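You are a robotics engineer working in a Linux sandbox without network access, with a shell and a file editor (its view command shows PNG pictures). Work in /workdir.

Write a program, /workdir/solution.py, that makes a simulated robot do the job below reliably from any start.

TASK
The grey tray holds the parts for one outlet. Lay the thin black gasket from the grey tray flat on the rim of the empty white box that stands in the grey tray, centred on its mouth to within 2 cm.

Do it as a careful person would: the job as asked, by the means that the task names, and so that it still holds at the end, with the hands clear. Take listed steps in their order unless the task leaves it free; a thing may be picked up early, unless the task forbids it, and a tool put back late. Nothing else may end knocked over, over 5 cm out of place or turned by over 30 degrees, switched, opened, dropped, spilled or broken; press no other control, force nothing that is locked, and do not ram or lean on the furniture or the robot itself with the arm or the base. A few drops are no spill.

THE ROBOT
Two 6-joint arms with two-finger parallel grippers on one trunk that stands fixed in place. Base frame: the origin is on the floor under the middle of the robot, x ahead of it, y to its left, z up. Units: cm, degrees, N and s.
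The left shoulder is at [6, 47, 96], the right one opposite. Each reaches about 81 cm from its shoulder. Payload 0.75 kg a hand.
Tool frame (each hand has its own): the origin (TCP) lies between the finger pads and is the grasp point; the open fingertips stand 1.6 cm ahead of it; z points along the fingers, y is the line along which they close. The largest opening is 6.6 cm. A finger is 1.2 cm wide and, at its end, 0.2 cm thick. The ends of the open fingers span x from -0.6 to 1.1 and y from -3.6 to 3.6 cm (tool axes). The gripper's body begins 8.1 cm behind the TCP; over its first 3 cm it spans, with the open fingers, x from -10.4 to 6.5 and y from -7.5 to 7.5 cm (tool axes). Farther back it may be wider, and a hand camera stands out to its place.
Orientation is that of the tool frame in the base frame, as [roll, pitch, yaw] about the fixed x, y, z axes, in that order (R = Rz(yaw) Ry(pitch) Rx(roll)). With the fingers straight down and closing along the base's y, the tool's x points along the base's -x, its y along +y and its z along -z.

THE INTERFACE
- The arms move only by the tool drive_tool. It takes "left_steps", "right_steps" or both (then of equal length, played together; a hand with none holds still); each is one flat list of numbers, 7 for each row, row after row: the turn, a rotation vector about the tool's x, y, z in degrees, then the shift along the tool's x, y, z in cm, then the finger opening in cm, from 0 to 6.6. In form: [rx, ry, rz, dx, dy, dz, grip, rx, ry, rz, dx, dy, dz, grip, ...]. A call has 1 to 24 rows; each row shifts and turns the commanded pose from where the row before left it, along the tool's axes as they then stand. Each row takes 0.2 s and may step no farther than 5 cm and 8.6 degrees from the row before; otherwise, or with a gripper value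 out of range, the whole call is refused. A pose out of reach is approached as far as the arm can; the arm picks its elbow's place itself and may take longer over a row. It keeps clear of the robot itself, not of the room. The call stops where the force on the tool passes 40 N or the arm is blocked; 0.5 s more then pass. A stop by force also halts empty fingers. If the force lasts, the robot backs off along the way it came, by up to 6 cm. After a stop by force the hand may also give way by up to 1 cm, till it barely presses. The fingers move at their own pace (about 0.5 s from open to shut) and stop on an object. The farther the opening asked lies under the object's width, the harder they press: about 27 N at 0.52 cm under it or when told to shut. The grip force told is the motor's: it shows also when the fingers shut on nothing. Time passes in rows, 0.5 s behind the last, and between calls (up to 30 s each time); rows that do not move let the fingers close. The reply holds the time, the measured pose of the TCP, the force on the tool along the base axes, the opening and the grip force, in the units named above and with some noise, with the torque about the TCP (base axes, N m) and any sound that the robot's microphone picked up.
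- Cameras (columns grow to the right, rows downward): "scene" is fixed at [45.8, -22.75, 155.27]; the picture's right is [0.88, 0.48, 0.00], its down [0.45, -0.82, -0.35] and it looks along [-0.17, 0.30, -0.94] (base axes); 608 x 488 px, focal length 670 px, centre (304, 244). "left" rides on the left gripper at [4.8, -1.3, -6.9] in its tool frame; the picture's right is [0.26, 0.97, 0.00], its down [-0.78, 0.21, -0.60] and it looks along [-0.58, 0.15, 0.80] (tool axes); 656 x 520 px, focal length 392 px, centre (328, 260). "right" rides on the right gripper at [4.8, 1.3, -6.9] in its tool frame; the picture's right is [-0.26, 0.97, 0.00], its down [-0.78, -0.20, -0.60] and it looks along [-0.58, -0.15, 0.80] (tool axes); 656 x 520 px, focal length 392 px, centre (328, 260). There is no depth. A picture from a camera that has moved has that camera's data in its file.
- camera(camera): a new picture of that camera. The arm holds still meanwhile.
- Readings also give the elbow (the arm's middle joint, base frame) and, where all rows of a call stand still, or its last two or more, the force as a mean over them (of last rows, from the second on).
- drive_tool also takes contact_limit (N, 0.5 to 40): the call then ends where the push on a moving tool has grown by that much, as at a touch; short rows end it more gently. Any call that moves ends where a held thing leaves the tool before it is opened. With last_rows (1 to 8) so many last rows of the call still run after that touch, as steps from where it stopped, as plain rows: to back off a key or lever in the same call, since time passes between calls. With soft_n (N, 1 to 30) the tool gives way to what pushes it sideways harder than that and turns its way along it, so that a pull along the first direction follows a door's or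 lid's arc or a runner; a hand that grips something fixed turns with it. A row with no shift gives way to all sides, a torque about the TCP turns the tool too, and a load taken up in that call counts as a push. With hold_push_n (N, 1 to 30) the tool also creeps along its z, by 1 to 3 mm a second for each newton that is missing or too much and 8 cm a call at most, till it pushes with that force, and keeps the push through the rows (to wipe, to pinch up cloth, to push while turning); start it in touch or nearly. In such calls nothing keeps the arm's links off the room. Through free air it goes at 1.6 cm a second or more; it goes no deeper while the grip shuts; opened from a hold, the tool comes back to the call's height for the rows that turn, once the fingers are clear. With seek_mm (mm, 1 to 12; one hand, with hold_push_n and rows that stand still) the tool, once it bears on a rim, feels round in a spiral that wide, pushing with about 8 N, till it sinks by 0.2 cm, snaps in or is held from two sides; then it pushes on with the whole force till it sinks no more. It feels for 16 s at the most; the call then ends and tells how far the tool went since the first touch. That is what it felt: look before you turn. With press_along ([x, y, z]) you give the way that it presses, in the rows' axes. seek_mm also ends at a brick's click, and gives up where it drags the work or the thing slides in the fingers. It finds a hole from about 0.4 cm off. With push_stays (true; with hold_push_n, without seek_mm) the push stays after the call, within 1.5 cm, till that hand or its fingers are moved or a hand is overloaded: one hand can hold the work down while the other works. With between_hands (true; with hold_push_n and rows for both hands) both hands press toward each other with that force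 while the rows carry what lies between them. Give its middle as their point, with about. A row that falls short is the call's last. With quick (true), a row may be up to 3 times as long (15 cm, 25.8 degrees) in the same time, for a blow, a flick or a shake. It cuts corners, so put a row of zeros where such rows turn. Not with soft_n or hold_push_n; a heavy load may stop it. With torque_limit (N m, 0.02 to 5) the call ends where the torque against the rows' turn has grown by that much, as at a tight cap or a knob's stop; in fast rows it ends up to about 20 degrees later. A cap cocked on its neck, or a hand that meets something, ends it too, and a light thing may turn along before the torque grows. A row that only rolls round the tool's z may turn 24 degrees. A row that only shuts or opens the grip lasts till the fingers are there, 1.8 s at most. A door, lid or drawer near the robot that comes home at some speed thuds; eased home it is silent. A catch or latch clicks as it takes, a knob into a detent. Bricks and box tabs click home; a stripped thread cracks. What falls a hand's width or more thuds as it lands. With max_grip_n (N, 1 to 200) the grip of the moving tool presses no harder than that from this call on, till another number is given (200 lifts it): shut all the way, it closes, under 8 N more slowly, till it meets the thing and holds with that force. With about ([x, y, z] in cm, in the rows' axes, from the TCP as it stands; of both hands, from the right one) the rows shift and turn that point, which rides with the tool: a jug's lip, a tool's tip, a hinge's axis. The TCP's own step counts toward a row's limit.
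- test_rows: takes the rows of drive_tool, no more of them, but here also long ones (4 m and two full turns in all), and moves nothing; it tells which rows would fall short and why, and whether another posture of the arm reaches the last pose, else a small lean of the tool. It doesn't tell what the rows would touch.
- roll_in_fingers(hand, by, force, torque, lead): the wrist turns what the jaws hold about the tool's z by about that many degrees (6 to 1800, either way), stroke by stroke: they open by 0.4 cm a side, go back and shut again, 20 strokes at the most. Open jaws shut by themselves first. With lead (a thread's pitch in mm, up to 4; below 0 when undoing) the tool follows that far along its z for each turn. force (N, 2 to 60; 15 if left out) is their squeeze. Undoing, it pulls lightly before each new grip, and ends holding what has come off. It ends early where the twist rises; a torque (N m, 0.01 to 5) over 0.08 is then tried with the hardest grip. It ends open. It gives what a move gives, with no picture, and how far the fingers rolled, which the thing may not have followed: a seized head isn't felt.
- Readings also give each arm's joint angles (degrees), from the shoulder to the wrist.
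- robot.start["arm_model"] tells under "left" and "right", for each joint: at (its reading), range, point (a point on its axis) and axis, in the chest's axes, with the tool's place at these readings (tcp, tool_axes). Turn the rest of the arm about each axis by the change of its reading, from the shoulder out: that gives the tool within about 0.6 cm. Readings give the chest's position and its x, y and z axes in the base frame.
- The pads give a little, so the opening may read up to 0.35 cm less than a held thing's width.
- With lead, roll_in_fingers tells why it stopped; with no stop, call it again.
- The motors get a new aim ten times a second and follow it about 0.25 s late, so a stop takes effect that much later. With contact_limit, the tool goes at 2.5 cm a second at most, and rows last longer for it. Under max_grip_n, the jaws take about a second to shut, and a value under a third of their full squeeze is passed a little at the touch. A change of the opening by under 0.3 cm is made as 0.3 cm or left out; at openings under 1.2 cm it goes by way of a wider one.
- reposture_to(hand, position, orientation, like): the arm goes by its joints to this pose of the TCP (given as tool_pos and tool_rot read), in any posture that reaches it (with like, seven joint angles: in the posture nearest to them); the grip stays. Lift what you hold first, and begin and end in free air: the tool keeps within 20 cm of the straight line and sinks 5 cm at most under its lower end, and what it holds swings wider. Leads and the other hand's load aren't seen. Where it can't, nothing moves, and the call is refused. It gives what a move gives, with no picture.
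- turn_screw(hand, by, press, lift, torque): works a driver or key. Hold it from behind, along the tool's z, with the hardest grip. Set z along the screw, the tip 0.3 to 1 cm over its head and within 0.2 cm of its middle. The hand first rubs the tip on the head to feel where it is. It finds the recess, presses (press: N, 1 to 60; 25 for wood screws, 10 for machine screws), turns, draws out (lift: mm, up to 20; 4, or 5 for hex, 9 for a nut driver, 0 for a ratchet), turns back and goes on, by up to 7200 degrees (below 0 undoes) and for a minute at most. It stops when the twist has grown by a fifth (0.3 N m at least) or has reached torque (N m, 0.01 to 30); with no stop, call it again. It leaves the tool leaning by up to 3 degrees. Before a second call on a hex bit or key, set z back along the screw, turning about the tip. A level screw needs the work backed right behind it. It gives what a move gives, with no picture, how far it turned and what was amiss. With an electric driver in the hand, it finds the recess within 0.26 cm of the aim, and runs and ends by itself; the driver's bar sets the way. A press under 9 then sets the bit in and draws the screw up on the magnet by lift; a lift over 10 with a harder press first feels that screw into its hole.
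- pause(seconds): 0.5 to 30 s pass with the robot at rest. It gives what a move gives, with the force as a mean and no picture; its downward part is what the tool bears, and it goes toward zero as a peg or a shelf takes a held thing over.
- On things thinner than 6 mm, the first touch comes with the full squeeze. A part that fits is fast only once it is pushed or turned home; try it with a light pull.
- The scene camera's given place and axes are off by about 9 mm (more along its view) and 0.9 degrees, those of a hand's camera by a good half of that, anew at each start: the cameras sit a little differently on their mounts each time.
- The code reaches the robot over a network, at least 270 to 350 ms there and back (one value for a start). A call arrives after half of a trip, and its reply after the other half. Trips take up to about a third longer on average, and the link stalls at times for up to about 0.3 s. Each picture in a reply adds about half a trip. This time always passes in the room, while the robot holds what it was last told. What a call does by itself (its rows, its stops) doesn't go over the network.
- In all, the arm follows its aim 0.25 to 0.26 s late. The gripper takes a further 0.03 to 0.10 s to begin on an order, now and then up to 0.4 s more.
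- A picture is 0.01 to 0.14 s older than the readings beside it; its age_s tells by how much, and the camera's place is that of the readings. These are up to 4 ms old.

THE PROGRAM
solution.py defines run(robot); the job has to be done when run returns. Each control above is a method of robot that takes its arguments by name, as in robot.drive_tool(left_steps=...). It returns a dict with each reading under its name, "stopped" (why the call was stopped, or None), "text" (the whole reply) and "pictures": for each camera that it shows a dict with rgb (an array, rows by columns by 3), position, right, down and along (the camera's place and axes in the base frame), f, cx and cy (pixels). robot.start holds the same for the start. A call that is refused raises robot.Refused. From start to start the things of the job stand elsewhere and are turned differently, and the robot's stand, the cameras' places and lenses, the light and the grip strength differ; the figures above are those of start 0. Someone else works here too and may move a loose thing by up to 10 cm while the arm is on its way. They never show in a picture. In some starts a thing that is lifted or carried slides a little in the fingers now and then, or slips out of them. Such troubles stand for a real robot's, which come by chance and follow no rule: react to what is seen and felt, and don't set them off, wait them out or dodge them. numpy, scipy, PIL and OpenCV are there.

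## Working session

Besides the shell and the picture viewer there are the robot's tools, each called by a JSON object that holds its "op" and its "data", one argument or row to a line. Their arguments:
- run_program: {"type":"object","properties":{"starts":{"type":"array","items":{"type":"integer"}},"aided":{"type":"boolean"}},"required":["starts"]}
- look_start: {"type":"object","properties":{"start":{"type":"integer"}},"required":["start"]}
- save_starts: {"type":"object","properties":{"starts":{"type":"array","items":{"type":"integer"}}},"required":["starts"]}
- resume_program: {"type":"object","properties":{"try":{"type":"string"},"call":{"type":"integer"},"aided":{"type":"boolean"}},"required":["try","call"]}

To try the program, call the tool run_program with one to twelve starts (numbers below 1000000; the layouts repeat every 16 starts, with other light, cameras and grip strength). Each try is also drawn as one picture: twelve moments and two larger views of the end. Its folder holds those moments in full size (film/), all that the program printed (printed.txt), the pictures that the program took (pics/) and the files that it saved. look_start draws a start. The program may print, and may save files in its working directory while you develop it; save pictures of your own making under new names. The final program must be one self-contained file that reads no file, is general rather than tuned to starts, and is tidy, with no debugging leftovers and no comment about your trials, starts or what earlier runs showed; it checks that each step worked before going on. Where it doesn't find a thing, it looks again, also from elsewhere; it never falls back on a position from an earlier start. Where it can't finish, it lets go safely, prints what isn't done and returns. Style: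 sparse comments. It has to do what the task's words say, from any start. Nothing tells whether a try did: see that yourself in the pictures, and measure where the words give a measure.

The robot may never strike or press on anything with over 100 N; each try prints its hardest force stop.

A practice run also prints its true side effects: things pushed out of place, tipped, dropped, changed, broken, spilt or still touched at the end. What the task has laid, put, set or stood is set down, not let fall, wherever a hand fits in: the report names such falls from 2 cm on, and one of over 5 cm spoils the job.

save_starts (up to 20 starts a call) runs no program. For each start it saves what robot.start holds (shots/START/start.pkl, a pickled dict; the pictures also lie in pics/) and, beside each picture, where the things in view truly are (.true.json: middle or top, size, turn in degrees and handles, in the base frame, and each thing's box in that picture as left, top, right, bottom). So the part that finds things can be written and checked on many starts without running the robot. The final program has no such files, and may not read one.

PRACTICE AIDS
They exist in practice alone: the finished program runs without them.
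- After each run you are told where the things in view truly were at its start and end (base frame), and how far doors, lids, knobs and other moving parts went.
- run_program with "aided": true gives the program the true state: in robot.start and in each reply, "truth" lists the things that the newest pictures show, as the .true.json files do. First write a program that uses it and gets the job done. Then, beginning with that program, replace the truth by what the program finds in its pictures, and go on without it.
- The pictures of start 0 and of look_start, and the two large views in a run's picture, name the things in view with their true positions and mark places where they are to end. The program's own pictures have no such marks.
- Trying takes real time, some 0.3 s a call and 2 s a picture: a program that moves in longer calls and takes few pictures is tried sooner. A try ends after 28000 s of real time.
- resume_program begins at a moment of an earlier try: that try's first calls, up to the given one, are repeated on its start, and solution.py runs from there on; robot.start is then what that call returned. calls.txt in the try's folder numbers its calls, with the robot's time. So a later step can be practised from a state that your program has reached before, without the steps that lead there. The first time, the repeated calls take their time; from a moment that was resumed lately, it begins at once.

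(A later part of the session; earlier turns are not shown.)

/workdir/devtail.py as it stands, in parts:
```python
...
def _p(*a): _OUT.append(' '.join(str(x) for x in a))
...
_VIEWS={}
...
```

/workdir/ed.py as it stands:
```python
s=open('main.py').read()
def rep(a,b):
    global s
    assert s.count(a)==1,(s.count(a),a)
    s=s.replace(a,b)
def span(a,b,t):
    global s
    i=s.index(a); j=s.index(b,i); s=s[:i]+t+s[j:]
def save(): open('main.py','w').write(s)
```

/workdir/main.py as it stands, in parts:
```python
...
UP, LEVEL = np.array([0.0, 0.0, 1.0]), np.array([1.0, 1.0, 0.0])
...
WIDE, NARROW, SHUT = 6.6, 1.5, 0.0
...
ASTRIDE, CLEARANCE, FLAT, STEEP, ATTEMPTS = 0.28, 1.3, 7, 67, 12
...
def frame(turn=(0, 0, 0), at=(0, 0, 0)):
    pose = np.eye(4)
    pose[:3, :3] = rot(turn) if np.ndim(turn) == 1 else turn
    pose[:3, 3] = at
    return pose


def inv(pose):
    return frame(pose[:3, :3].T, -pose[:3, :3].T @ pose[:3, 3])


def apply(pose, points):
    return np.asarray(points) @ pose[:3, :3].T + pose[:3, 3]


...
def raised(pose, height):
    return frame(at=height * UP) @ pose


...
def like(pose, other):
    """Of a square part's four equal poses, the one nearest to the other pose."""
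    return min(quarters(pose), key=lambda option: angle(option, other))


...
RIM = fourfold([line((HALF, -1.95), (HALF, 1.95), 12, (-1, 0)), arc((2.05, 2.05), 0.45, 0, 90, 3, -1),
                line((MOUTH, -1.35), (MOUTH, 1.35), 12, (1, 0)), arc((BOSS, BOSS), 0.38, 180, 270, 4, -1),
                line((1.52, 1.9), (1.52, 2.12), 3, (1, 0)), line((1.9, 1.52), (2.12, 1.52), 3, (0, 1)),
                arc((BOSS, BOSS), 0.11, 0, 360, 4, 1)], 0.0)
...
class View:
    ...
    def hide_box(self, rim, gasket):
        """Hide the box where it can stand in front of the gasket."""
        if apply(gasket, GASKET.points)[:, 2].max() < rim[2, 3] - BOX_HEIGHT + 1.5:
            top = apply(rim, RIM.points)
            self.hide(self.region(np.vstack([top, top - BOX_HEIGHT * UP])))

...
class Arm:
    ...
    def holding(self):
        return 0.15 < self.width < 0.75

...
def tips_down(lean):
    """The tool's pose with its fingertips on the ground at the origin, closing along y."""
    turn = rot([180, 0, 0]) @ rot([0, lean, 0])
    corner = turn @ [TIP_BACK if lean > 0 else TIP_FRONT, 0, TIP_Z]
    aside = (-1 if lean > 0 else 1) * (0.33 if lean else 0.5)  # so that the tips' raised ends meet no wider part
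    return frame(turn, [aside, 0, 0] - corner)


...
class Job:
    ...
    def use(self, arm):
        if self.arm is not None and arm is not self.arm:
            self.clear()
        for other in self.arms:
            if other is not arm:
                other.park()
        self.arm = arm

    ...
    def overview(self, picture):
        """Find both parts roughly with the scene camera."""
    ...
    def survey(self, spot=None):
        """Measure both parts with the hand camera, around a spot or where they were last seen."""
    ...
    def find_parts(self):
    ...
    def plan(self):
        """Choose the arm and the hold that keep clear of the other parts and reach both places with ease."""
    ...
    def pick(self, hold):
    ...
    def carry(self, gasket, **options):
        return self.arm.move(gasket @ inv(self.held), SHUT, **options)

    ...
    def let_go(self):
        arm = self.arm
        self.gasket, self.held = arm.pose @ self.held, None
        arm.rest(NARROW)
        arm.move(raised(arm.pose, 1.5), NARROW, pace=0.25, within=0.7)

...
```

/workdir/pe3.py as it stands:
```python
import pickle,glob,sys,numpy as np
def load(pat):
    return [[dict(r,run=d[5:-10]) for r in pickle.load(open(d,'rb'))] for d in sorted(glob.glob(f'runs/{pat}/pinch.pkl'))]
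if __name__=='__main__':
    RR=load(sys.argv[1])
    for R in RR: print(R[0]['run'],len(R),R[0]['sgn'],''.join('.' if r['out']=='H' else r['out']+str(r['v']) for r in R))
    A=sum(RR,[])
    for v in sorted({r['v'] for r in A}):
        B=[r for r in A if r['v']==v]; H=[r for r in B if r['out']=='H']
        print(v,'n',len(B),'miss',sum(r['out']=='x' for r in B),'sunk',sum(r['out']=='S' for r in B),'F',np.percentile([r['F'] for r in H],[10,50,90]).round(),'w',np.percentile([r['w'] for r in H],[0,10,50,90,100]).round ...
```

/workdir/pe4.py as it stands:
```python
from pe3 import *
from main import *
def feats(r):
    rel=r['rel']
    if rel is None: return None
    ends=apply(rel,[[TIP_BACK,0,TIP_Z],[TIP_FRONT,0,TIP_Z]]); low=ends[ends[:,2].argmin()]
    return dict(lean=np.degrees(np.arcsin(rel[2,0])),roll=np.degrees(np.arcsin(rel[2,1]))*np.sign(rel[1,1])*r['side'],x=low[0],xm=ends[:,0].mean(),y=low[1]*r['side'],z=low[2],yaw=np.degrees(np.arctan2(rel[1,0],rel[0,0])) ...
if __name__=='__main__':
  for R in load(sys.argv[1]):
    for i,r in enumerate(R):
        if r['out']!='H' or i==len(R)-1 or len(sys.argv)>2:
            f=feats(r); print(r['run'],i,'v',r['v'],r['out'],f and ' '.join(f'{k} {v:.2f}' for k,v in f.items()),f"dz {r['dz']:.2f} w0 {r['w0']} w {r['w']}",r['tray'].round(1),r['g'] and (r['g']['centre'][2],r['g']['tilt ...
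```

View /workdir/pics/m.png

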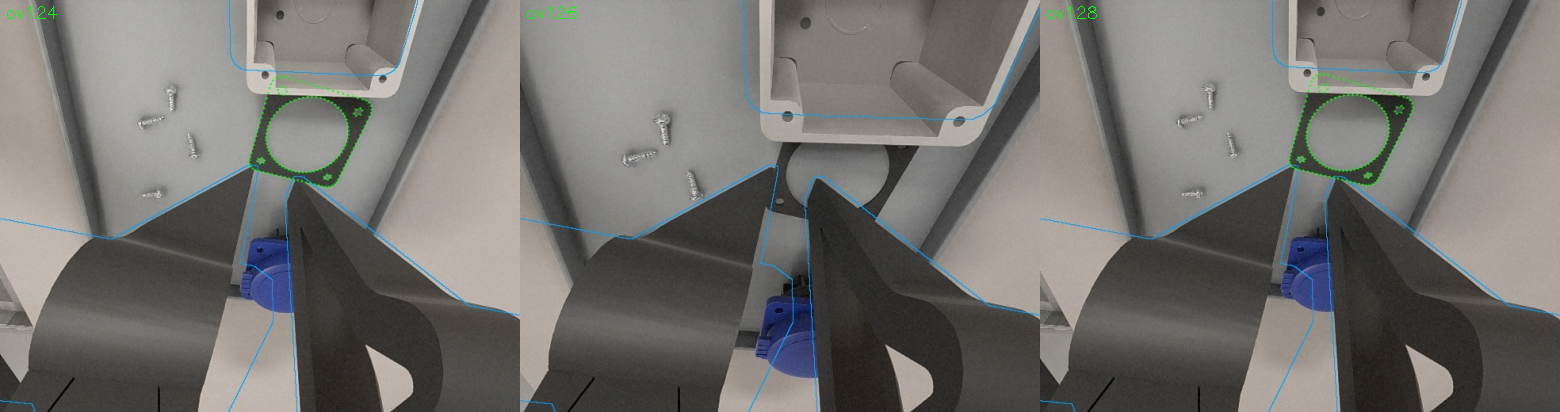

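```bash
cd /workdir && python - <<'E'
from ed import *
rep("top = apply(rim, RIM.points)\n","top = apply(rim, 1.1 * RIM.points)\n")
rep("return 0.15 < self.width < 0.75","return SHUT + 0.14 < self.width < 0.75")
save()
E
cat > dev_pinch3.py <<'E'

def _truth(name):
    T=[x[2] for x in _LOG if x[0]=='camera'][-1]['truth']
    return ([x for x in T if x['name']==name and x.get('centre',x.get('top'))[0]<58]+[None])[0]
def _slim():
    for k in sorted(_VIEWS)[:-8]: del _VIEWS[k]
    for x in _LOG[1:-30]: x[2].pop('pictures',None)
_R=[]; _C={}
_td=Job.touch_down
def _td2(s,hold,lead):
    n=_N[0]; r=_td(s,hold,lead)
    base=hold@inv(tips_down(_C['lean']))
    _R.append(dict(v=_C['v'],out='lost' if r is None else 'aside' if np.hypot(*r[:2])>ASTRIDE else 'x',aside=r,lead=lead,n=(_N[0]-n)//2,lean=_C['lean'],sgn=1,rel=inv(s.gasket@base)@s.arm.pose,side=np.sign(inv(base)[1,3]),dz=0,w0=0,w=0,F=30*(SHUT==0),tray=np.zeros(3),g=None,q=s.arm.angles)); _p('  TD',r,_R[-1]['n'])
    return r
Job.touch_down=_td2
def _work(s):
    global LEANS,SHUT
    del _R[:]; L0=LEANS
    s.overview(s.robot.start["pictures"]["scene"]); s.use(s.plan().arm); s.find_parts(); G0=inv(s.rim)@s.gasket; r0=s.rim
    g=np.random.default_rng(int(abs(s.rim[:3,3].sum())*1000)); T0=np.array(_truth('grey parts tray')['centre'])
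    try:
      for i in range(_CYCLES):
        _C['v']=i%len(_VAR); LEANS,SHUT=_VAR[_C['v']]; LEANS=(g.choice(LEANS),); _C['lean']=LEANS[0]
        try: p=s.plan()
        except Stuck: continue
        if p.cost>16: continue
        if p.arm is not s.arm: s.use(p.arm); s.survey()
        a=s.arm; t0=_truth('grey parts tray'); n=len(_R)
        ok=s.pick(p.hold); t1=_truth('grey parts tray')
        if len(_R)>n: _R[-1].update(w=a.width,tray=np.array(t1['centre'])-t0['centre'],g=_truth('gasket'),held=s.held,held0=inv(p.hold))
        if ok:
            _R[-1]['out']='H'
            to=like(like(s.rim,r0)@G0@frame(g.uniform(-8,8)*UP),s.gasket); to[2,3]=s.gasket[2,3]
            s.carry(raised(to,.6)); s.let_go()
        LEANS=L0; ok=s.survey(); t1=_truth('grey parts tray')
        if t1['centre'][2]>78.75: _R[-1]['out']='S'
        _pk.dump(_R,open('pinch.pkl','wb'))
        if t1['centre'][2]>78.75 or not ok or np.linalg.norm(t1['centre']-T0)>7: _p('END',ok,t1); break
        _slim()
    finally: LEANS,SHUT=L0,0
Job.work=_work
E
cat main.py devtail.py dev_pinch3.py > solution.py; echo "_CYCLES=72; _VAR=[(l,g) for l in((0,),(12,15,18,24,30),(-12,-15,-18,-21)) for g in(0,.12)]" >> solution.py
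```

```text
(no output)
```

{"op": "run_program", "data": {
  "starts": [6,13,16,24,28,11],
  "aided": true
}}

```text
start 6: the program ran to its end; ended at 365 s after 122 calls; force stops 1, the hardest at 40 N; side effects: gasket doesn't lie flat; picture: runs/013_start6/film.png
truly, at the start (base frame, cm): gasket middle [42.7, -10.6, 78.4], turned -96.0 degrees; socket box rim top [40.5, -3.5, 82.5], turned -180.0 degrees; socket lid middle [42.4, -17.8, 81.8], turned to -0.0 degrees (shut 0.0, open 115.0); lidded socket middle [42.6, -17.8, 80.1], turned -90.0 degrees; grey parts tray middle [39.0, -10.6, 78.7], turned -90.0 degrees; cable gland middle [35.1, -2.8, 79.2], turned 125.0 degrees; socket box middle [40.5, -3.5, 80.4], turned -180.0 degrees; cross-head screwdriver middle [57.0, 13.4, 79.2], turned -96.0 degrees; parts scale tare button middle [53.9, -62.0, 79.9], slid to -0.0 (shut 0.0, open 0.2); screw middle [74.6, -25.9, 82.6], turned -90.0 degrees; parts scale middle [62.5, -56.5, 78.9], turned -90.0 degrees; screw middle [74.6, -22.1, 82.6], turned -90.0 degrees; socket lid middle [76.4, -33.5, 83.5], turned to -0.0 degrees (shut 0.0, open 115.0); gasket carton front flap middle [67.8, 7.3, 85.8], turned to 8.0 degrees (shut -90.0, open 8.0); gasket middle [76.5, -33.5, 82.3], turned -90.0 degrees; cable gland middle [73.8, -42.5, 79.7], turned -90.0 degrees
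truly, at the end (base frame, cm): gasket middle [44.1, -9.7, 78.5], turned -104.0 degrees; socket box rim top [42.2, -2.4, 82.7], turned 178.0 degrees; socket box middle [42.3, -2.4, 80.6], turned 178.0 degrees; socket lid middle [43.5, -16.8, 82.1], turned to -0.0 degrees (shut 0.0, open 115.0); grey parts tray middle [40.6, -9.4, 78.9], turned -94.0 degrees; cable gland middle [36.9, -1.5, 79.3], turned 50.0 degrees; screw middle [36.3, -8.2, 78.6], turned -148.0 degrees; screw middle [36.3, -9.4, 78.6], turned 112.0 degrees; screw middle [36.0, -9.0, 78.6], turned -80.0 degrees; lidded socket middle [43.7, -16.8, 80.4], turned -92.0 degrees; cross-head screwdriver middle [57.0, 13.4, 79.2], turned -96.0 degrees; socket with one screw standing middle [60.0, 29.5, 80.5], turned -100.0 degrees; lidded socket middle [59.9, 27.9, 80.5], turned -105.0 degrees; gasket middle [59.9, 27.4, 80.5], turned -99.0 degrees; screw carton front flap middle [68.5, 40.3, 85.8], turned to 5.0 degrees (shut -90.0, open 5.0); socket lid middle [60.1, 26.2, 80.5], turned to -0.0 degrees (shut 0.0, open 115.0)
truly, parts that move: socket lid turns from 0 (shut) to 115 (open) degrees: -0 at the start, -0 to -0 on the way, -0 at the end; parts scale tare button slides from 0 (shut) to 2 (open) mm: -0 at the start, -0 to -0 on the way, -0 at the end; socket lid turns from 0 (shut) to 115 (open) degrees: -0 at the start, -0 to -0 on the way, -0 at the end; gasket carton front flap turns from -90 (shut) to 8 (open) degrees: 8 at the start, 8 to 8 on the way, 8 at the end; socket lid turns from 0 (shut) to 115 (open) degrees: -0 at the start, -0 to -0 on the way, -0 at the end; screw carton front flap turns from -90 (shut) to 5 (open) degrees: 5 at the start, 5 to 5 on the way, 5 at the end;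 gland carton front flap turns from -90 (shut) to 11 (open) degrees: 11 at the start, 11 to 11 on the way, 11 at the end; socket carton front flap turns from -90 (shut) to 54 (open) degrees: 54 at the start, 54 to 54 on the way, 54 at the end
Done: the gasket lies flat on the rim of the box.

start 13: the program ran to its end; ended at 572 s after 215 calls; force stops 0; side effects: parts tray was pushed out of place; picture: runs/013_start13/film.png
truly, at the start (base frame, cm): gasket middle [42.7, 9.4, 78.4], turned -96.0 degrees; socket box rim top [40.8, 18.5, 82.5], turned -89.0 degrees; socket lid middle [42.4, 2.2, 81.8], turned to -0.0 degrees (shut 0.0, open 115.0); lidded socket middle [42.6, 2.2, 80.1], turned -90.0 degrees; screw middle [34.3, 5.1, 78.5], turned 88.0 degrees; screw middle [36.5, 8.4, 78.5], turned -2.0 degrees; screw middle [34.5, 9.5, 78.5], turned -87.0 degrees; grey parts tray middle [39.0, 9.4, 78.7], turned -90.0 degrees; screw middle [35.5, 10.7, 78.5], turned 158.0 degrees; socket box middle [40.8, 18.5, 80.4], turned -89.0 degrees; cable gland middle [35.1, 17.2, 79.2], turned 125.0 degrees; cross-head screwdriver middle [57.0, 33.4, 79.2], turned -96.0 degrees; gasket carton front flap middle [67.8, 27.3, 85.8], turned to 8.0 degrees (shut -90.0, open 8.0); socket lid middle [60.1, 46.2, 80.5], turned to -0.0 degrees (shut 0.0, open 115.0); gasket middle [60.0, 47.4, 80.5], turned -99.0 degrees; lidded socket middle [59.9, 47.9, 80.5], turned -105.0 degrees
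truly, at the end (base frame, cm): gasket middle [47.5, 6.8, 78.4], turned -103.0 degrees; socket box rim top [46.1, 16.0, 82.5], turned -91.0 degrees; socket box middle [46.1, 16.0, 80.4], turned -91.0 degrees; cable gland middle [40.3, 14.8, 79.2], turned 120.0 degrees; grey parts tray middle [45.6, 6.8, 78.7], turned -91.0 degrees; socket lid middle [48.0, -0.2, 81.8], turned to -0.0 degrees (shut 0.0, open 115.0); screw middle [40.4, 7.7, 78.5], turned 63.0 degrees; screw middle [40.8, 7.1, 78.5], turned -81.0 degrees; screw middle [39.9, 7.5, 78.5], turned 66.0 degrees; lidded socket middle [48.2, -0.2, 80.1], turned -92.0 degrees; screw middle [38.4, 3.5, 78.5], turned -152.0 degrees; cross-head screwdriver middle [57.0, 33.4, 79.2], turned -96.0 degrees; parts scale tare button middle [53.9, -42.0, 79.9], slid to -0.0 (shut 0.0, open 0.2); gasket carton right flap middle [71.5, 20.1, 85.5], turned to 0.0 degrees (shut -90.0, open 0.0); parts scale middle [62.5, -36.5, 78.9], turned -90.0 degrees; gasket carton middle [72.5, 26.6, 80.7], turned -98.0 degrees
truly, parts that move: socket lid turns from 0 (shut) to 115 (open) degrees: -0 at the start, -0 to -0 on the way, -0 at the end; gasket carton front flap turns from -90 (shut) to 8 (open) degrees: 8 at the start, 8 to 8 on the way, 8 at the end; socket lid turns from 0 (shut) to 115 (open) degrees: -0 at the start, -0 to -0 on the way, -0 at the end; socket lid turns from 0 (shut) to 115 (open) degrees: -0 at the start, -0 to -0 on the way, -0 at the end; gasket carton right flap turns from -90 (shut) to 0 (open) degrees: 0 at the start, 0 to 0 on the way, 0 at the end; parts scale tare button slides from 0 (shut) to 2 (open) mm: -0 at the start, -0 to -0 on the way, -0 at the end; socket lid turns from 0 (shut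) to 115 (open) degrees: -0 at the start, -0 to -0 on the way, -0 at the end; socket lid turns from 0 (shut) to 115 (open) degrees: -0 at the start, -0 to -0 on the way, -0 at the end
Done: the gasket lies flat on the rim of the box.

start 16: the program ran to its end; ended at 362 s after 126 calls; force stops 0; side effects: none; picture: runs/013_start16/film.png
truly, at the start (base frame, cm): gasket middle [47.7, -5.6, 78.4], turned -96.0 degrees; socket box rim top [46.4, 1.4, 82.5], turned -49.0 degrees; cable gland middle [40.1, 2.2, 79.2], turned 125.0 degrees; socket box middle [46.4, 1.4, 80.4], turned -49.0 degrees; socket lid middle [47.4, -12.8, 81.8], turned to -0.0 degrees (shut 0.0, open 115.0); screw middle [39.3, -9.9, 78.5], turned 88.0 degrees; screw middle [39.5, -5.5, 78.5], turned -87.0 degrees; screw middle [40.5, -4.3, 78.5], turned 158.0 degrees; screw middle [41.5, -6.6, 78.5], turned -2.0 degrees; lidded socket middle [47.6, -12.8, 80.1], turned -90.0 degrees; grey parts tray middle [44.0, -5.6, 78.7], turned -90.0 degrees; cross-head screwdriver middle [62.0, 18.4, 79.2], turned -96.0 degrees; gasket carton front flap middle [72.8, 12.3, 85.8], turned to 8.0 degrees (shut -90.0, open 8.0); socket lid middle [65.1, 31.2, 80.5], turned to -0.0 degrees (shut 0.0, open 115.0); gasket middle [65.0, 32.4, 80.5], turned -99.0 degrees; lidded socket middle [64.9, 32.9, 80.5], turned -105.0 degrees
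truly, at the end (base frame, cm): gasket middle [50.0, -4.7, 78.4], turned -86.0 degrees; socket box rim top [48.5, 2.3, 82.5], turned -48.0 degrees; socket lid middle [49.5, -11.8, 81.8], turned to -0.0 degrees (shut 0.0, open 115.0); socket box middle [48.5, 2.3, 80.4], turned -48.0 degrees; grey parts tray middle [46.4, -4.7, 78.7], turned -90.0 degrees; lidded socket middle [49.7, -11.8, 80.1], turned -90.0 degrees; screw middle [42.3, -3.6, 78.5], turned 4.0 degrees; screw middle [42.9, -5.6, 78.5], turned 164.0 degrees; screw middle [41.5, -4.4, 78.5], turned -75.0 degrees; cable gland middle [42.1, 3.1, 79.2], turned 123.0 degrees; screw middle [41.2, -8.8, 78.5], turned -58.0 degrees; cross-head screwdriver middle [62.0, 18.4, 79.2], turned -96.0 degrees; gasket carton front flap middle [72.8, 12.3, 85.8], turned to 8.0 degrees (shut -90.0, open 8.0); gasket carton right flap middle [76.5, 5.1, 85.5], turned to 0.0 degrees (shut -90.0, open 0.0); socket with one screw standing middle [65.0, 34.5, 80.5], turned -100.0 degrees; lidded socket middle [64.9, 32.9, 80.5], turned -105.0 degrees
truly, parts that move: socket lid turns from 0 (shut) to 115 (open) degrees: -0 at the start, -0 to -0 on the way, -0 at the end; gasket carton front flap turns from -90 (shut) to 8 (open) degrees: 8 at the start, 8 to 8 on the way, 8 at the end; socket lid turns from 0 (shut) to 115 (open) degrees: -0 at the start, -0 to -0 on the way, -0 at the end; screw carton front flap turns from -90 (shut) to 5 (open) degrees: 5 at the start, 5 to 5 on the way, 5 at the end; socket lid turns from 0 (shut) to 115 (open) degrees: -0 at the start, -0 to -0 on the way, -0 at the end; gasket carton right flap turns from -90 (shut) to 0 (open) degrees: 0 at the start, 0 to 0 on the way, 0 at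 the end; socket lid turns from 0 (shut) to 115 (open) degrees: -0 at the start, -0 to -0 on the way, -0 at the end; socket lid turns from 0 (shut) to 115 (open) degrees: -0 at the start, -0 to -0 on the way, -0 at the end
Done: the gasket lies flat on the rim of the box.

start 24: the program ran to its end; ended at 836 s after 292 calls; force stops 0; side effects: parts tray was pushed out of place; picture: runs/013_start24/film.png
truly, at the start (base frame, cm): gasket middle [42.7, -0.6, 78.4], turned -96.0 degrees; socket box rim top [43.6, 6.2, 82.5], turned 88.0 degrees; socket lid middle [42.4, -7.8, 81.8], turned to -0.0 degrees (shut 0.0, open 115.0); cable gland middle [35.1, 7.2, 79.2], turned 125.0 degrees; socket box middle [43.6, 6.2, 80.4], turned 88.0 degrees; lidded socket middle [42.6, -7.8, 80.1], turned -90.0 degrees; screw middle [34.3, -4.9, 78.5], turned 88.0 degrees; screw middle [36.5, -1.6, 78.5], turned -2.0 degrees; screw middle [34.5, -0.5, 78.5], turned -87.0 degrees; screw middle [35.5, 0.7, 78.5], turned 158.0 degrees; grey parts tray middle [39.0, -0.6, 78.7], turned -90.0 degrees; cross-head screwdriver middle [57.0, 23.4, 79.2], turned -96.0 degrees; gasket carton front flap middle [67.8, 17.3, 85.8], turned to 8.0 degrees (shut -90.0, open 8.0); socket lid middle [60.1, 36.2, 80.5], turned to -0.0 degrees (shut 0.0, open 115.0); gasket middle [60.0, 37.4, 80.5], turned -99.0 degrees; lidded socket middle [59.9, 37.9, 80.5], turned -105.0 degrees
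truly, at the end (base frame, cm): gasket middle [47.3, -3.2, 78.4], turned -94.0 degrees; socket box rim top [48.6, 3.6, 82.5], turned 86.0 degrees; socket box middle [48.6, 3.6, 80.4], turned 86.0 degrees; cable gland middle [39.5, 4.1, 79.2], turned 117.0 degrees; grey parts tray middle [44.7, -3.8, 78.7], turned -91.0 degrees; screw middle [40.5, -3.5, 78.5], turned 121.0 degrees; screw middle [39.5, -2.9, 78.5], turned 57.0 degrees; screw middle [38.7, -2.9, 78.5], turned 62.0 degrees; socket lid middle [47.0, -10.8, 81.8], turned to -0.0 degrees (shut 0.0, open 115.0); lidded socket middle [47.2, -10.8, 80.1], turned -91.0 degrees; screw middle [38.6, -6.9, 78.5], turned -163.0 degrees; cross-head screwdriver middle [57.0, 23.4, 79.2], turned -96.0 degrees; gasket carton front flap middle [67.8, 17.3, 85.8], turned to 8.0 degrees (shut -90.0, open 8.0); gasket carton right flap middle [71.5, 10.1, 85.5], turned to 0.0 degrees (shut -90.0, open 0.0); parts scale tare button middle [53.9, -52.0, 79.9], slid to -0.0 (shut 0.0, open 0.2); parts scale middle [62.5, -46.5, 78.9], turned -90.0 degrees
truly, parts that move: socket lid turns from 0 (shut) to 115 (open) degrees: -0 at the start, -0 to -0 on the way, -0 at the end; gasket carton front flap turns from -90 (shut) to 8 (open) degrees: 8 at the start, 8 to 8 on the way, 8 at the end; socket lid turns from 0 (shut) to 115 (open) degrees: -0 at the start, -0 to -0 on the way, -0 at the end; socket lid turns from 0 (shut) to 115 (open) degrees: -0 at the start, -0 to -0 on the way, -0 at the end; gasket carton right flap turns from -90 (shut) to 0 (open) degrees: 0 at the start, 0 to 0 on the way, 0 at the end; socket box carton front flap turns from -90 (shut) to 58 (open) degrees: 58.5 at the start, 58.5 to 58.5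 on the way, 58.5 at the end; gasket carton left flap turns from -90 (shut) to 0 (open) degrees: -15 at the start, -15 to -15 on the way, -15 at the end; gland carton right flap turns from -90 (shut) to 0 (open) degrees: -3 at the start, -3 to -3 on the way, -3 at the end
Done: the gasket lies flat on the rim of the box.

start 28: the program ran to its end; ended at 996 s after 359 calls; force stops 0; side effects: parts tray was pushed out of place; picture: runs/013_start28/film.png
truly, at the start (base frame, cm): gasket middle [42.7, 4.4, 78.4], turned -96.0 degrees; socket box rim top [41.1, 10.5, 82.5], turned -173.0 degrees; socket lid middle [42.4, -2.8, 81.8], turned to -0.0 degrees (shut 0.0, open 115.0); lidded socket middle [42.6, -2.8, 80.1], turned -90.0 degrees; screw middle [34.3, 0.1, 78.5], turned 88.0 degrees; screw middle [36.5, 3.4, 78.5], turned -2.0 degrees; screw middle [34.5, 4.5, 78.5], turned -87.0 degrees; grey parts tray middle [39.0, 4.4, 78.7], turned -90.0 degrees; screw middle [35.5, 5.7, 78.5], turned 158.0 degrees; socket box middle [41.1, 10.5, 80.4], turned -173.0 degrees; cable gland middle [35.1, 12.2, 79.2], turned 125.0 degrees; cross-head screwdriver middle [57.0, 28.4, 79.2], turned -96.0 degrees; socket lid middle [60.1, 41.2, 80.5], turned to -0.0 degrees (shut 0.0, open 115.0); gasket middle [60.0, 42.4, 80.5], turned -99.0 degrees; lidded socket middle [59.9, 42.9, 80.5], turned -105.0 degrees; socket with one screw standing middle [60.0, 44.5, 80.5], turned -100.0 degrees
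truly, at the end (base frame, cm): gasket middle [47.6, 2.7, 78.4], turned -94.0 degrees; socket box rim top [46.3, 8.7, 82.5], turned -177.0 degrees; socket box middle [46.3, 8.7, 80.4], turned -177.0 degrees; cable gland middle [40.1, 9.9, 79.2], turned 114.0 degrees; grey parts tray middle [45.6, 2.0, 78.7], turned -91.0 degrees; screw middle [40.5, 2.9, 78.5], turned 58.0 degrees; screw middle [40.9, 1.8, 78.5], turned 129.0 degrees; screw middle [39.9, 2.3, 78.5], turned -75.0 degrees; socket lid middle [48.2, -5.2, 81.8], turned to -0.0 degrees (shut 0.0, open 115.0); lidded socket middle [48.4, -5.2, 80.1], turned -91.0 degrees; screw middle [38.6, -0.8, 78.5], turned -165.0 degrees; cross-head screwdriver middle [57.0, 28.4, 79.2], turned -96.0 degrees; parts scale tare button middle [53.9, -47.0, 79.9], slid to -0.0 (shut 0.0, open 0.2); parts scale middle [62.5, -41.5, 78.9], turned -90.0 degrees; gasket carton middle [72.5, 21.6, 80.7], turned -98.0 degrees; socket lid middle [76.4, -9.0, 83.5], turned to -0.0 degrees (shut 0.0, open 115.0)
truly, parts that move: socket lid turns from 0 (shut) to 115 (open) degrees: -0 at the start, -0 to -0 on the way, -0 at the end; socket lid turns from 0 (shut) to 115 (open) degrees: -0 at the start, -0 to -0 on the way, -0 at the end; socket lid turns from 0 (shut) to 115 (open) degrees: -0 at the start, -0 to -0 on the way, -0 at the end; gasket carton front flap turns from -90 (shut) to 8 (open) degrees: 8 at the start, 8 to 8 on the way, 8 at the end; gland carton front flap turns from -90 (shut) to 11 (open) degrees: 11 at the start, 11 to 11 on the way, 11 at the end; gasket carton right flap turns from -90 (shut) to 0 (open) degrees: 0 at the start, 0 to 0 on the way, 0 at the end; socket box carton front flap turns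 from -90 (shut) to 58 (open) degrees: 58.5 at the start, 58.5 to 58.5 on the way, 58.5 at the end; socket lid turns from 0 (shut) to 115 (open) degrees: -0 at the start, -0 to -0 on the way, -0 at the end
Done: the gasket lies flat on the rim of the box.

start 11: the program ran to its end; ended at 170 s after 49 calls; force stops 0; side effects: none; picture: runs/013_start11/film.png
truly, at the start (base frame, cm): gasket middle [47.7, -0.6, 78.4], turned -96.0 degrees; socket box rim top [48.4, 5.5, 82.5], turned -107.0 degrees; socket lid middle [47.4, -7.8, 81.8], turned to -0.0 degrees (shut 0.0, open 115.0); screw middle [39.3, -4.9, 78.5], turned 88.0 degrees; cable gland middle [40.1, 7.2, 79.2], turned 125.0 degrees; lidded socket middle [47.6, -7.8, 80.1], turned -90.0 degrees; screw middle [39.5, -0.5, 78.5], turned -87.0 degrees; screw middle [41.5, -1.6, 78.5], turned -2.0 degrees; screw middle [40.5, 0.7, 78.5], turned 158.0 degrees; socket box middle [48.4, 5.5, 80.4], turned -107.0 degrees; grey parts tray middle [44.0, -0.6, 78.7], turned -90.0 degrees; cross-head screwdriver middle [62.0, 23.4, 79.2], turned -96.0 degrees; socket lid middle [65.1, 36.2, 80.5], turned to -0.0 degrees (shut 0.0, open 115.0); gasket middle [65.0, 37.4, 80.5], turned -99.0 degrees; lidded socket middle [64.9, 37.9, 80.5], turned -105.0 degrees; gasket carton front flap middle [72.8, 17.3, 85.8], turned to 8.0 degrees (shut -90.0, open 8.0)
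truly, at the end (base frame, cm): gasket middle [48.0, -1.0, 78.4], turned -96.0 degrees; socket box rim top [48.6, 5.1, 82.5], turned -107.0 degrees; socket box middle [48.6, 5.1, 80.4], turned -107.0 degrees; grey parts tray middle [44.3, -1.0, 78.7], turned -90.0 degrees; screw middle [40.7, 0.3, 78.5], turned 157.0 degrees; socket lid middle [47.6, -8.2, 81.8], turned to -0.0 degrees (shut 0.0, open 115.0); screw middle [41.7, -1.9, 78.5], turned -2.0 degrees; screw middle [39.8, -0.9, 78.5], turned -85.0 degrees; lidded socket middle [47.8, -8.2, 80.1], turned -90.0 degrees; screw middle [39.5, -5.3, 78.5], turned 86.0 degrees; cross-head screwdriver middle [62.0, 23.4, 79.2], turned -96.0 degrees; parts scale tare button middle [58.9, -52.0, 79.9], slid to -0.0 (shut 0.0, open 0.2); gasket carton middle [77.5, 16.6, 80.7], turned -98.0 degrees; parts scale middle [67.5, -46.5, 78.9], turned -90.0 degrees; cable gland middle [78.8, -32.5, 79.7], turned -90.0 degrees; socket lid middle [81.4, -32.5, 83.5], turned to -0.0 degrees (shut 0.0, open 115.0)
truly, parts that move: socket lid turns from 0 (shut) to 115 (open) degrees: -0 at the start, -0 to -0 on the way, -0 at the end; socket lid turns from 0 (shut) to 115 (open) degrees: -0 at the start, -0 to -0 on the way, -0 at the end; gasket carton front flap turns from -90 (shut) to 8 (open) degrees: 8 at the start, 8 to 8 on the way, 8 at the end; socket lid turns from 0 (shut) to 115 (open) degrees: -0 at the start, -0 to -0 on the way, -0 at the end; gasket carton right flap turns from -90 (shut) to 0 (open) degrees: 0 at the start, 0 to 0 on the way, 0 at the end; socket lid turns from 0 (shut) to 115 (open) degrees: -0 at the start, -0 to -0 on the way, -0 at the end; socket lid turns from 0 (shut) to 115 (open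) degrees: -0 at the start, -0 to -0 on the way, -0 at the end; socket lid turns from 0 (shut) to 115 (open) degrees: -0 at the start, -0 to -0 on the way, -0 at the end
Done: the gasket lies flat on the rim of the box.
```

```bash
cd /workdir && cat > pe6.py <<'E'
from pe4 import *
for R in load(sys.argv[1]):
    print(R[0]['run'],' '.join(f"{r['lean']}{'w' if r['v']%2 else ''}{'' if r['out']=='H' else r['out']}{'+'*(r['n']-1)}" for r in R))
    for i,r in enumerate(R):
        if r['out']!='H':
            f=feats(r); print('    ',i,r['out'],' '.join(f'{k} {v:.2f}' for k,v in f.items()),f"w {r['w']}",r['tray'].round(1))
A=[r for R in load(sys.argv[1]) for r in R]
print('tray',np.percentile([np.hypot(*r['tray'][:2]) for r in A],[50,90,100]).round(2))
E
python pe6.py '013_*'; python pe5.py '013_*'; grep -h "END" runs/013_*/trace.txt | cut -c1-100
```

```text
013_start11 -18wlost -18wlost -18lost -18lost
     0 lost lean -18.59 roll 0.42 x 0.16 xm -0.31 y 0.19 z 0.18 yaw 0.01 w 1.47 [ 0.1 -0.2  0. ]
     1 lost lean -18.41 roll 0.67 x 0.28 xm -0.19 y 0.26 z 0.15 yaw -0.31 w 1.46 [0. 0. 0.]
     2 lost lean -18.34 roll 0.20 x 0.25 xm -0.23 y 0.12 z 0.03 yaw 0.14 w 1.56 [ 0.1 -0.1  0. ]
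     3 lost lean -18.32 roll 0.39 x 0.23 xm -0.24 y 0.12 z 0.17 yaw -0.28 w 1.5 [ 0.1 -0.1  0. ]
013_start13 0 0w 24 18w -21 -18w 0 0w 15 30w -21 -12w 0
013_start16 -18 -21w -15 -15w -18 -18 -18w+
013_start24 0aside+ 0 24 18w -21 -21w 0aside 0 12w -12 -21wx -21w 15w -21 -18w 15w -15 -21
     0 aside lean 0.36 roll 0.52 x -0.48 xm 0.02 y 0.35 z -0.03 yaw 0.09 w 0 [0. 0. 0.]
     6 aside lean 0.17 roll 0.45 x -0.53 xm -0.03 y 0.28 z 0.04 yaw -0.11 w 0 [0. 0. 0.]
     10 x lean -21.89 roll 0.26 x 0.43 xm -0.04 y 0.06 z -0.01 yaw -0.32 w 0 [0. 0. 0.]
013_start28 0 0w -12 -15wlost 0 0w 12w -21 0 0waside 0w -12lost 0 0w 0 0waside 0w 30aside 30 30waside 30w -18wlost -15wlost 24aside 24
     3 lost lean -15.24 roll -0.05 x 0.21 xm -0.28 y -0.15 z -0.00 yaw 0.28 w 1.48 [ 0.1 -0.1  0. ]
     9 aside lean 0.14 roll 0.33 x -0.55 xm -0.05 y 0.33 z -0.02 yaw 0.33 w 0 [0. 0. 0.]
     11 lost lean -12.57 roll 0.34 x 0.20 xm -0.29 y 0.31 z -0.01 yaw 0.10 w 1.45 [ 0.1 -0.1  0. ]
     15 aside lean 0.31 roll 0.48 x -0.60 xm -0.10 y 0.27 z -0.02 yaw 0.35 w 0 [0. 0. 0.]
     17 aside lean 30.05 roll 0.30 x -0.03 xm 0.41 y -0.01 z 0.09 yaw 0.21 w 0 [0. 0. 0.]
     19 aside lean 30.01 roll 0.34 x -0.07 xm 0.36 y -0.17 z 0.11 yaw -0.09 w 0 [0. 0. 0.]
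     21 lost lean -18.38 roll 0.27 x 0.33 xm -0.14 y 0.12 z 0.06 yaw -0.04 w 1.46 [ 0.  -0.1  0. ]
     22 lost lean -15.38 roll 0.30 x 0.29 xm -0.20 y 0.22 z 0.03 yaw 0.12 w 1.47 [ 0.1 -0.1  0. ]
     23 aside lean 24.30 roll 0.02 x -0.03 xm 0.43 y -0.04 z 0.06 yaw 0.22 w 0 [0. 0. 0.]
013_start6 0 0w 15 12w -21lost -12waside+ -12wx -12wx -12wS
     4 lost lean -21.63 roll -0.30 x 0.06 xm -0.41 y -0.17 z 0.07 yaw 0.04 w 1.51 [0.1 0.1 0. ]
     5 aside lean -12.91 roll 0.62 x 0.20 xm -0.29 y 0.26 z -0.01 yaw 0.17 w 0 [0. 0. 0.]
     6 x lean -12.61 roll 0.23 x 0.32 xm -0.17 y -0.06 z -0.01 yaw -0.01 w 0 [0. 0. 0.]
     7 x lean -12.61 roll 0.34 x 0.36 xm -0.13 y -0.03 z -0.00 yaw 0.02 w 0 [0. 0. 0.]
     8 S lean -12.88 roll 0.56 x 0.40 xm -0.09 y -0.11 z -0.00 yaw -0.19 w 1.48 [0.6 0.5 1.1]
tray [0.34 0.65 0.82]
END True {'name': 'grey parts tray', 'centre': [45.6, 6.8, 78.7], 'size': [24.0, 17.0, 1.4], 'yaw': 
END True {'name': 'grey parts tray', 'centre': [45.6, 2.0, 78.7], 'size': [24.0, 17.0, 1.4], 'yaw': 
END False {'name': 'grey parts tray', 'centre': [40.6, -9.4, 78.9], 'size': [24.0, 17.0, 1.4], 'yaw'Traceback (most recent call last):
  File "/workdir/pe5.py", line 16, in <module>
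    cv2.imwrite('pics/m.png',np.vstack([np.hstack([panel(L,'x','z',(-.8,.8),(-.2,.4)),panel(L,'x','w',(-.8,.8),(0,.6)),panel(L,'y','roll',(-.4,.4),(-1.5,1.5))]),np.hstack([panel(F,'lean','z',(-4,4),(-.2,.4)),panel(F,'xm','lean',(-.4,.4),(-3,3)),panel(F,'y','roll',(-.4,.4),(-1.5,1.5))])]))
                                                   ~~~~~^^^^^^^^^^^^^^^^^^^^^^^^^^^^^
  File "/workdir/pe5.py", line 13, in panel
    if sel(r,f): cv2.circle(im,P(f[kx],f[ky]),4,{'H':(0,160,0),'x':(0,0,255),'S':(0,0,0)}[r['out']],-1 if r['F']>18 else 1,cv2.LINE_AA)
                                                ~~~~~~~~~~~~~~~~~~~~~~~~~~~~~~~~~~~~~~~~~^^^^^^^^^^
KeyError: 'lost'
```

View /workdir/pics/m.png

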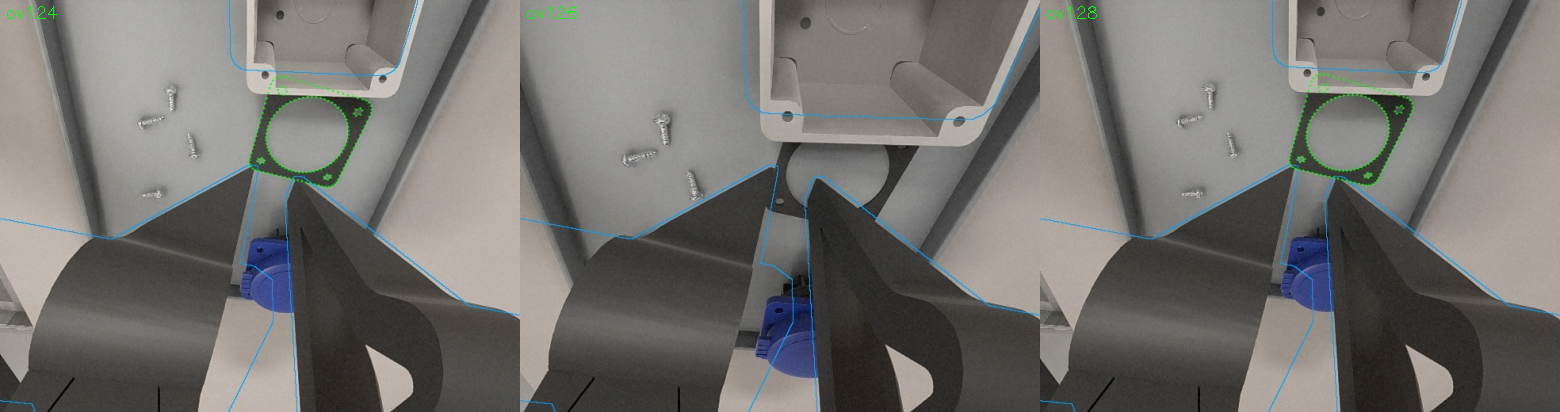

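```bash
cd /workdir && grep -v "best_fits" runs/013_start6/trace.txt | awk '/^#7[0-9] /,/^#108 /' | cut -c1-150 | sed 's/dq\[[^]]*\]//; s/, (.socket.*//' | head -75; python - <<'E'
from pe4 import *
for R in load('013_*'):
    print(R[0]['run'],' '.join(f"{r['lean']}{'w' if r['v']%2 else ''}:{r['w']}/z{feats(r)['z']:.2f}/x{feats(r)['x']:.2f}" for r in R if r['out']=='H'))
E
```

```text
#70 swing (0.0s) r t186.9 q[ 37  38  87  23  41 -57]  dp[0.22 0.21 0.62] F8 w1.51
  truth [('gasket', [43.3, -10.4, 78.4], -102.0, 0)
  TD None 1
#71 pick (0.5s) -> False rim [41.29 -3.14 82.8 ]y-1.1t0.2 gasket [ 43.31 -10.41  78.55]y76.5t0.5 corr [-0.46 -0.57 -1.26]
#72 swing (0.0s) r t191.7 q[ 37  29  82  19  53 -50]  dp[-0.01  0.05 -0.02] F3 w1.51
#74 swing (0.0s) r t202.0 q[37 29 71 28 72 89]  dp[-0.03 -0.02 -0.37] F4 w6.61
  truth [('gasket', [43.3, -10.4, 78.4], -102.0, 0)
#75 measure (1.9s) -> True rim [41.35 -3.38 82.79]y-1.3t0.2 gasket [ 43.34 -10.68  78.57]y76.7t0.2 corr [-0.88 -0.48 -1.47]
#75 plan (0.0s) right cost 2.3 lean 12 toolx [-0.23 -0.95 -0.21] at [-2.22  0.52  1.66]
#77 swing (0.0s) r t215.0 q[ 43  31  85  10  54 -40]  dp[ 0.09  0.06 -0.08] F11 w1.51
  truth [('gasket', [43.3, -10.4, 78.4], -102.0, 0)
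#78 approach (0.2s) -> True rim [41.36 -3.15 82.75]y-1.3t0.2 gasket [ 43.35 -10.45  78.53]y76.4t0.4 corr [-0.88 -0.48 -1.47]
#79 swing (0.0s) r t219.8 q[ 43  35  87  10  49 -41]  dp[ 0.   -0.13  0.19] F10 w1.51
  truth [('gasket', [43.3, -10.4, 78.4], -102.0, 0)
#80 approach (0.2s) -> True rim [41.41 -3.16 82.77]y-1.3t0.2 gasket [ 43.4  -10.46  78.55]y76.4t0.4 corr [-0.88 -0.48 -1.47]
#81 swing (0.0s) r t225.2 q[ 43  37  87  11  47 -42]  dp[0.16 0.06 0.61] F16 w1.51
  truth [('gasket', [43.4, -10.3, 78.4], -102.0, 0)
#83 swing (0.0s) r t228.6 q[ 43  37  87  11  46 -41]  dp[0.3  0.16 0.8 ] F4 w1.51
  truth [('gasket', [43.5, -10.2, 78.4], -102.0, 0)
  TD [ 0.13 -0.25 -0.  ] 2
#85 swing (0.0s) r t231.8 q[ 43  35  86  10  49 -40]  dp[-0.06 -0.09  0.09] F9 w1.51
  truth [('gasket', [43.5, -10.2, 78.4], -102.0, 0)
#86 approach (0.2s) -> True rim [41.58 -3.   82.77]y-1.3t0.2 gasket [ 43.58 -10.3   78.55]y76.3t0.4 corr [-0.88 -0.48 -1.47]
#87 swing (0.0s) r t237.2 q[ 43  37  87  11  46 -41]  dp[0.22 0.19 0.55] F4 w1.51
  truth [('gasket', [43.6, -10.1, 78.4], -102.0, 0)
  TD [ 0.01  0.06 -0.  ] 1
#91 swing (0.0s) r t243.8 q[ 43  36  85  11  48 -41]  dp[0.11 0.17 0.09] F6 w1.48
#91 put_back (0.0s) -> None rim [41.69 -2.86 82.78]y-1.3t0.2 gasket [43.81 -9.95 78.66]y76.3t0.9 corr [-0.88 -0.48 -1.47]
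#92 swing (0.0s) r t246.0 q[ 43  36  86  11  48 -41]  dp[ 0.16 -0.05  0.11] F3 w1.48
  truth [('gasket', [43.8, -9.9, 78.4], -102.0, 0)
#93 approach (0.2s) -> True rim [41.68 -2.93 82.67]y-1.3t0.2 gasket [ 43.79 -10.01  78.55]y76.2t0.3 corr [-0.88 -0.48 -1.47]
#94 swing (0.0s) r t251.7 q[ 44  38  86  11  46 -41]  dp[0.19 0.07 0.53] F13 w1.45
  truth [('gasket', [43.8, -9.9, 78.4], -102.0, 0)
  TD [-0.03  0.03  0.  ] 1
#98 swing (0.0s) r t258.3 q[ 43  36  86  11  47 -40]  dp[ 0.01 -0.03  0.01] F10 w1.48
#98 put_back (0.0s) -> None rim [41.74 -2.86 82.65]y-1.3t0.2 gasket [44.05 -9.87 78.62]y76.1t1.0 corr [-0.88 -0.48 -1.47]
#99 swing (0.0s) r t260.6 q[ 43  36  86  10  48 -41]  dp[-0.08 -0.16 -0.17] F3 w1.48
  truth [('gasket', [44.0, -9.9, 78.4], -102.0, 0)
#100 approach (0.2s) -> True rim [41.7  -2.96 82.59]y-1.3t0.2 gasket [44.01 -9.97 78.56]y75.9t0.4 corr [-0.88 -0.48 -1.47]
#101 swing (0.0s) r t265.8 q[ 43  38  85  11  47 -40]  dp[0.19 0.15 0.55] F7 w1.48
  truth [('gasket', [44.2, -9.7, 78.4], -102.0, 0)
  TD [-0.07  0.11  0.  ] 1
  STOP stopped in row 2 (right hand): the force on the tool passed its limit at 40 N (the readings are from after the stop); the commanded pose is now
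#104 swing (0.0s) r t270.6 q[ 43  36  86  11  48 -40]  dp[-0.19  0.12 -0.18] F5 w0.29
  truth [('gasket', [43.9, -10.0, 79.4], -103.0, 5)
#105 track_held (0.2s) False held [ 0.33 -2.28  1.62] n [-0.21  0.   -0.98]
#106 swing (0.0s) r t273.6 q[ 43  36  85  11  48 -40]  dp[-0.12 -0.11  0.01] F4 w0.29
#107 swing (0.0s) r t276.7 q[ 43  38  85  11  47 -41]  dp[0.08 0.1  0.03] F8 w0.29
#109 swing (0.0s) r t281.3 q[ 43  36  84  11  48 -40]  dp[0.04 0.19 0.33] F3 w1.48
#109 put_back (0.0s) -> None rim [41.86 -2.79 82.59]y-1.3t0.2 gasket [44.17 -9.65 78.69]y75.7t1.0 corr [-0.88 -0.48 -1.47]
#109 pick (1.6s) -> False rim [41.86 -2.79 82.59]y-1.3t0.2 gasket [44.17 -9.65 78.69]y75.7t1.0 corr [-0.88 -0.48 -1.47]
#110 swing (0.0s) r t284.9 q[ 43  30  80  10  58 -38]  dp[0.03 0.06 0.12] F6 w1.48
#112 swing (0.0s) r t295.2 q[37 31 68 29 73 89]  dp[ 0.02 -0.15 -0.08] F2 w6.58
  truth [('gasket', [44.1, -9.7, 78.5], -104.0, 8)
#113 measure (14.3s) -> False rim [42.21 -2.54 83.11]y-3.5t0.0 gasket [44.17 -9.65 78.69]y75.7t1.0 corr [-0.4   0.59 -1.46]
#115 swing (0.0s) r t319.8 q[ 31  34  67  24  88 -40]  dp[-0.02  0.03  0.02] F4 w6.58
  truth [('gasket', [44.1, -9.7, 78.5], -104.0, 8)
#116 measure (13.1s) -> False rim [42.37 -2.31 83.07]y86.4t0.0 gasket [44.17 -9.65 78.69]y75.7t1.0 corr [-1.3   0.58 -1.47]
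#118 swing (0.0s) r t342.8 q[ 66  39  58 -24  93  12]  dp[0.01 0.08 0.12] F7 w6.58
  truth [('gasket', [44.1, -9.7, 78.5], -104.0, 8)
#119 measure (13.1s) -> False rim [42.06 -2.74 82.6 ]y86.3t0.0 gasket [44.17 -9.65 78.69]y75.7t1.0 corr [-0.2  -0.09 -1.47]
#121 swing (0.0s) r t364.7 q[ 60  32  66 -29  80 -84]  dp[-0.01  0.14  0.1 ] F6 w6.58
  truth [('gasket', [44.1, -9.7, 78.5], -104.0, 8)
#122 measure (11.8s) -> False rim [41.94 -2.76 82.57]y-3.8t0.0 gasket [44.17 -9.65 78.69]y75.7t1.0 corr [-0.92 -0.12 -1.47]
END False {'name': 'grey parts tray', 'centre': [40.6, -9.4, 78.9], 'size': [24.0, 17.0, 1.4], 'yaw': -94.0, 'tilt': 1, 'foot_top_z': [78.0, 79.8]}
013_start11 
013_start13 0:0.51/z-0.01/x-0.44 0w:0.42/z-0.00/x0.48 24:0.33/z0.04/x-0.27 18w:0.3/z0.03/x-0.26 -21:0.3/z0.02/x0.25 -18w:0.3/z0.02/x0.19 0:0.45/z-0.02/x-0.36 0w:0.42/z-0.01/x-0.41 15:0.3/z0.02/x-0.32 30w:0.3/z0.05/x-0.20 -21:0.3/z0.03/x0.30 -12w:0.3/z0.01/x0.28 0:0.42/z-0.02/x-0.34
013_start16 -18:0.32/z0.02/x0.26 -21w:0.32/z0.02/x0.17 -15:0.32/z0.01/x0.27 -15w:0.32/z0.00/x0.23 -18:0.32/z0.02/x0.19 -18:0.32/z-0.00/x0.18 -18w:0.32/z0.02/x0.24
013_start24 0:0.42/z-0.02/x-0.38 24:0.28/z0.03/x-0.33 18w:0.28/z0.01/x-0.28 -21:0.28/z0.02/x0.30 -21w:0.34/z0.00/x0.41 0:0.42/z-0.02/x-0.39 12w:0.36/z-0.00/x-0.46 -12:0.28/z-0.01/x0.39 -21w:0.31/z0.04/x0.49 15w:0.31/z-0.01/x-0.47 -21:0.28/z0.00/x0.37 -18w:0.28/z0.01/x0.35 15w:0.28/z0.00/x-0.37 -15:0.31/z0.00/x0.30 -21:0.28/z-0.00/x0.33
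013_start28 0:0.41/z-0.02/x-0.40 0w:0.39/z-0.02/x0.53 -12:0.28/z-0.00/x0.31 0:0.39/z-0.01/x-0.42 0w:0.4/z-0.02/x-0.56 12w:0.28/z-0.01/x-0.42 -21:0.31/z-0.01/x0.34 0:0.39/z-0.02/x-0.39 0w:0.47/z-0.02/x-0.58 0:0.39/z-0.02/x-0.49 0w:0.42/z-0.02/x-0.55 0:0.39/z-0.01/x-0.58 0w:0.46/z-0.02/x-0.40 30:0.28/z0.06/x-0.31 30w:0.28/z0.04/x-0.27 24:0.28/z0.05/x-0.37
013_start6 0:0.38/z-0.03/x-0.48 0w:0.41/z-0.02/x0.45 15:0.26/z0.00/x-0.30 12w:0.29/z0.01/x-0.30
```

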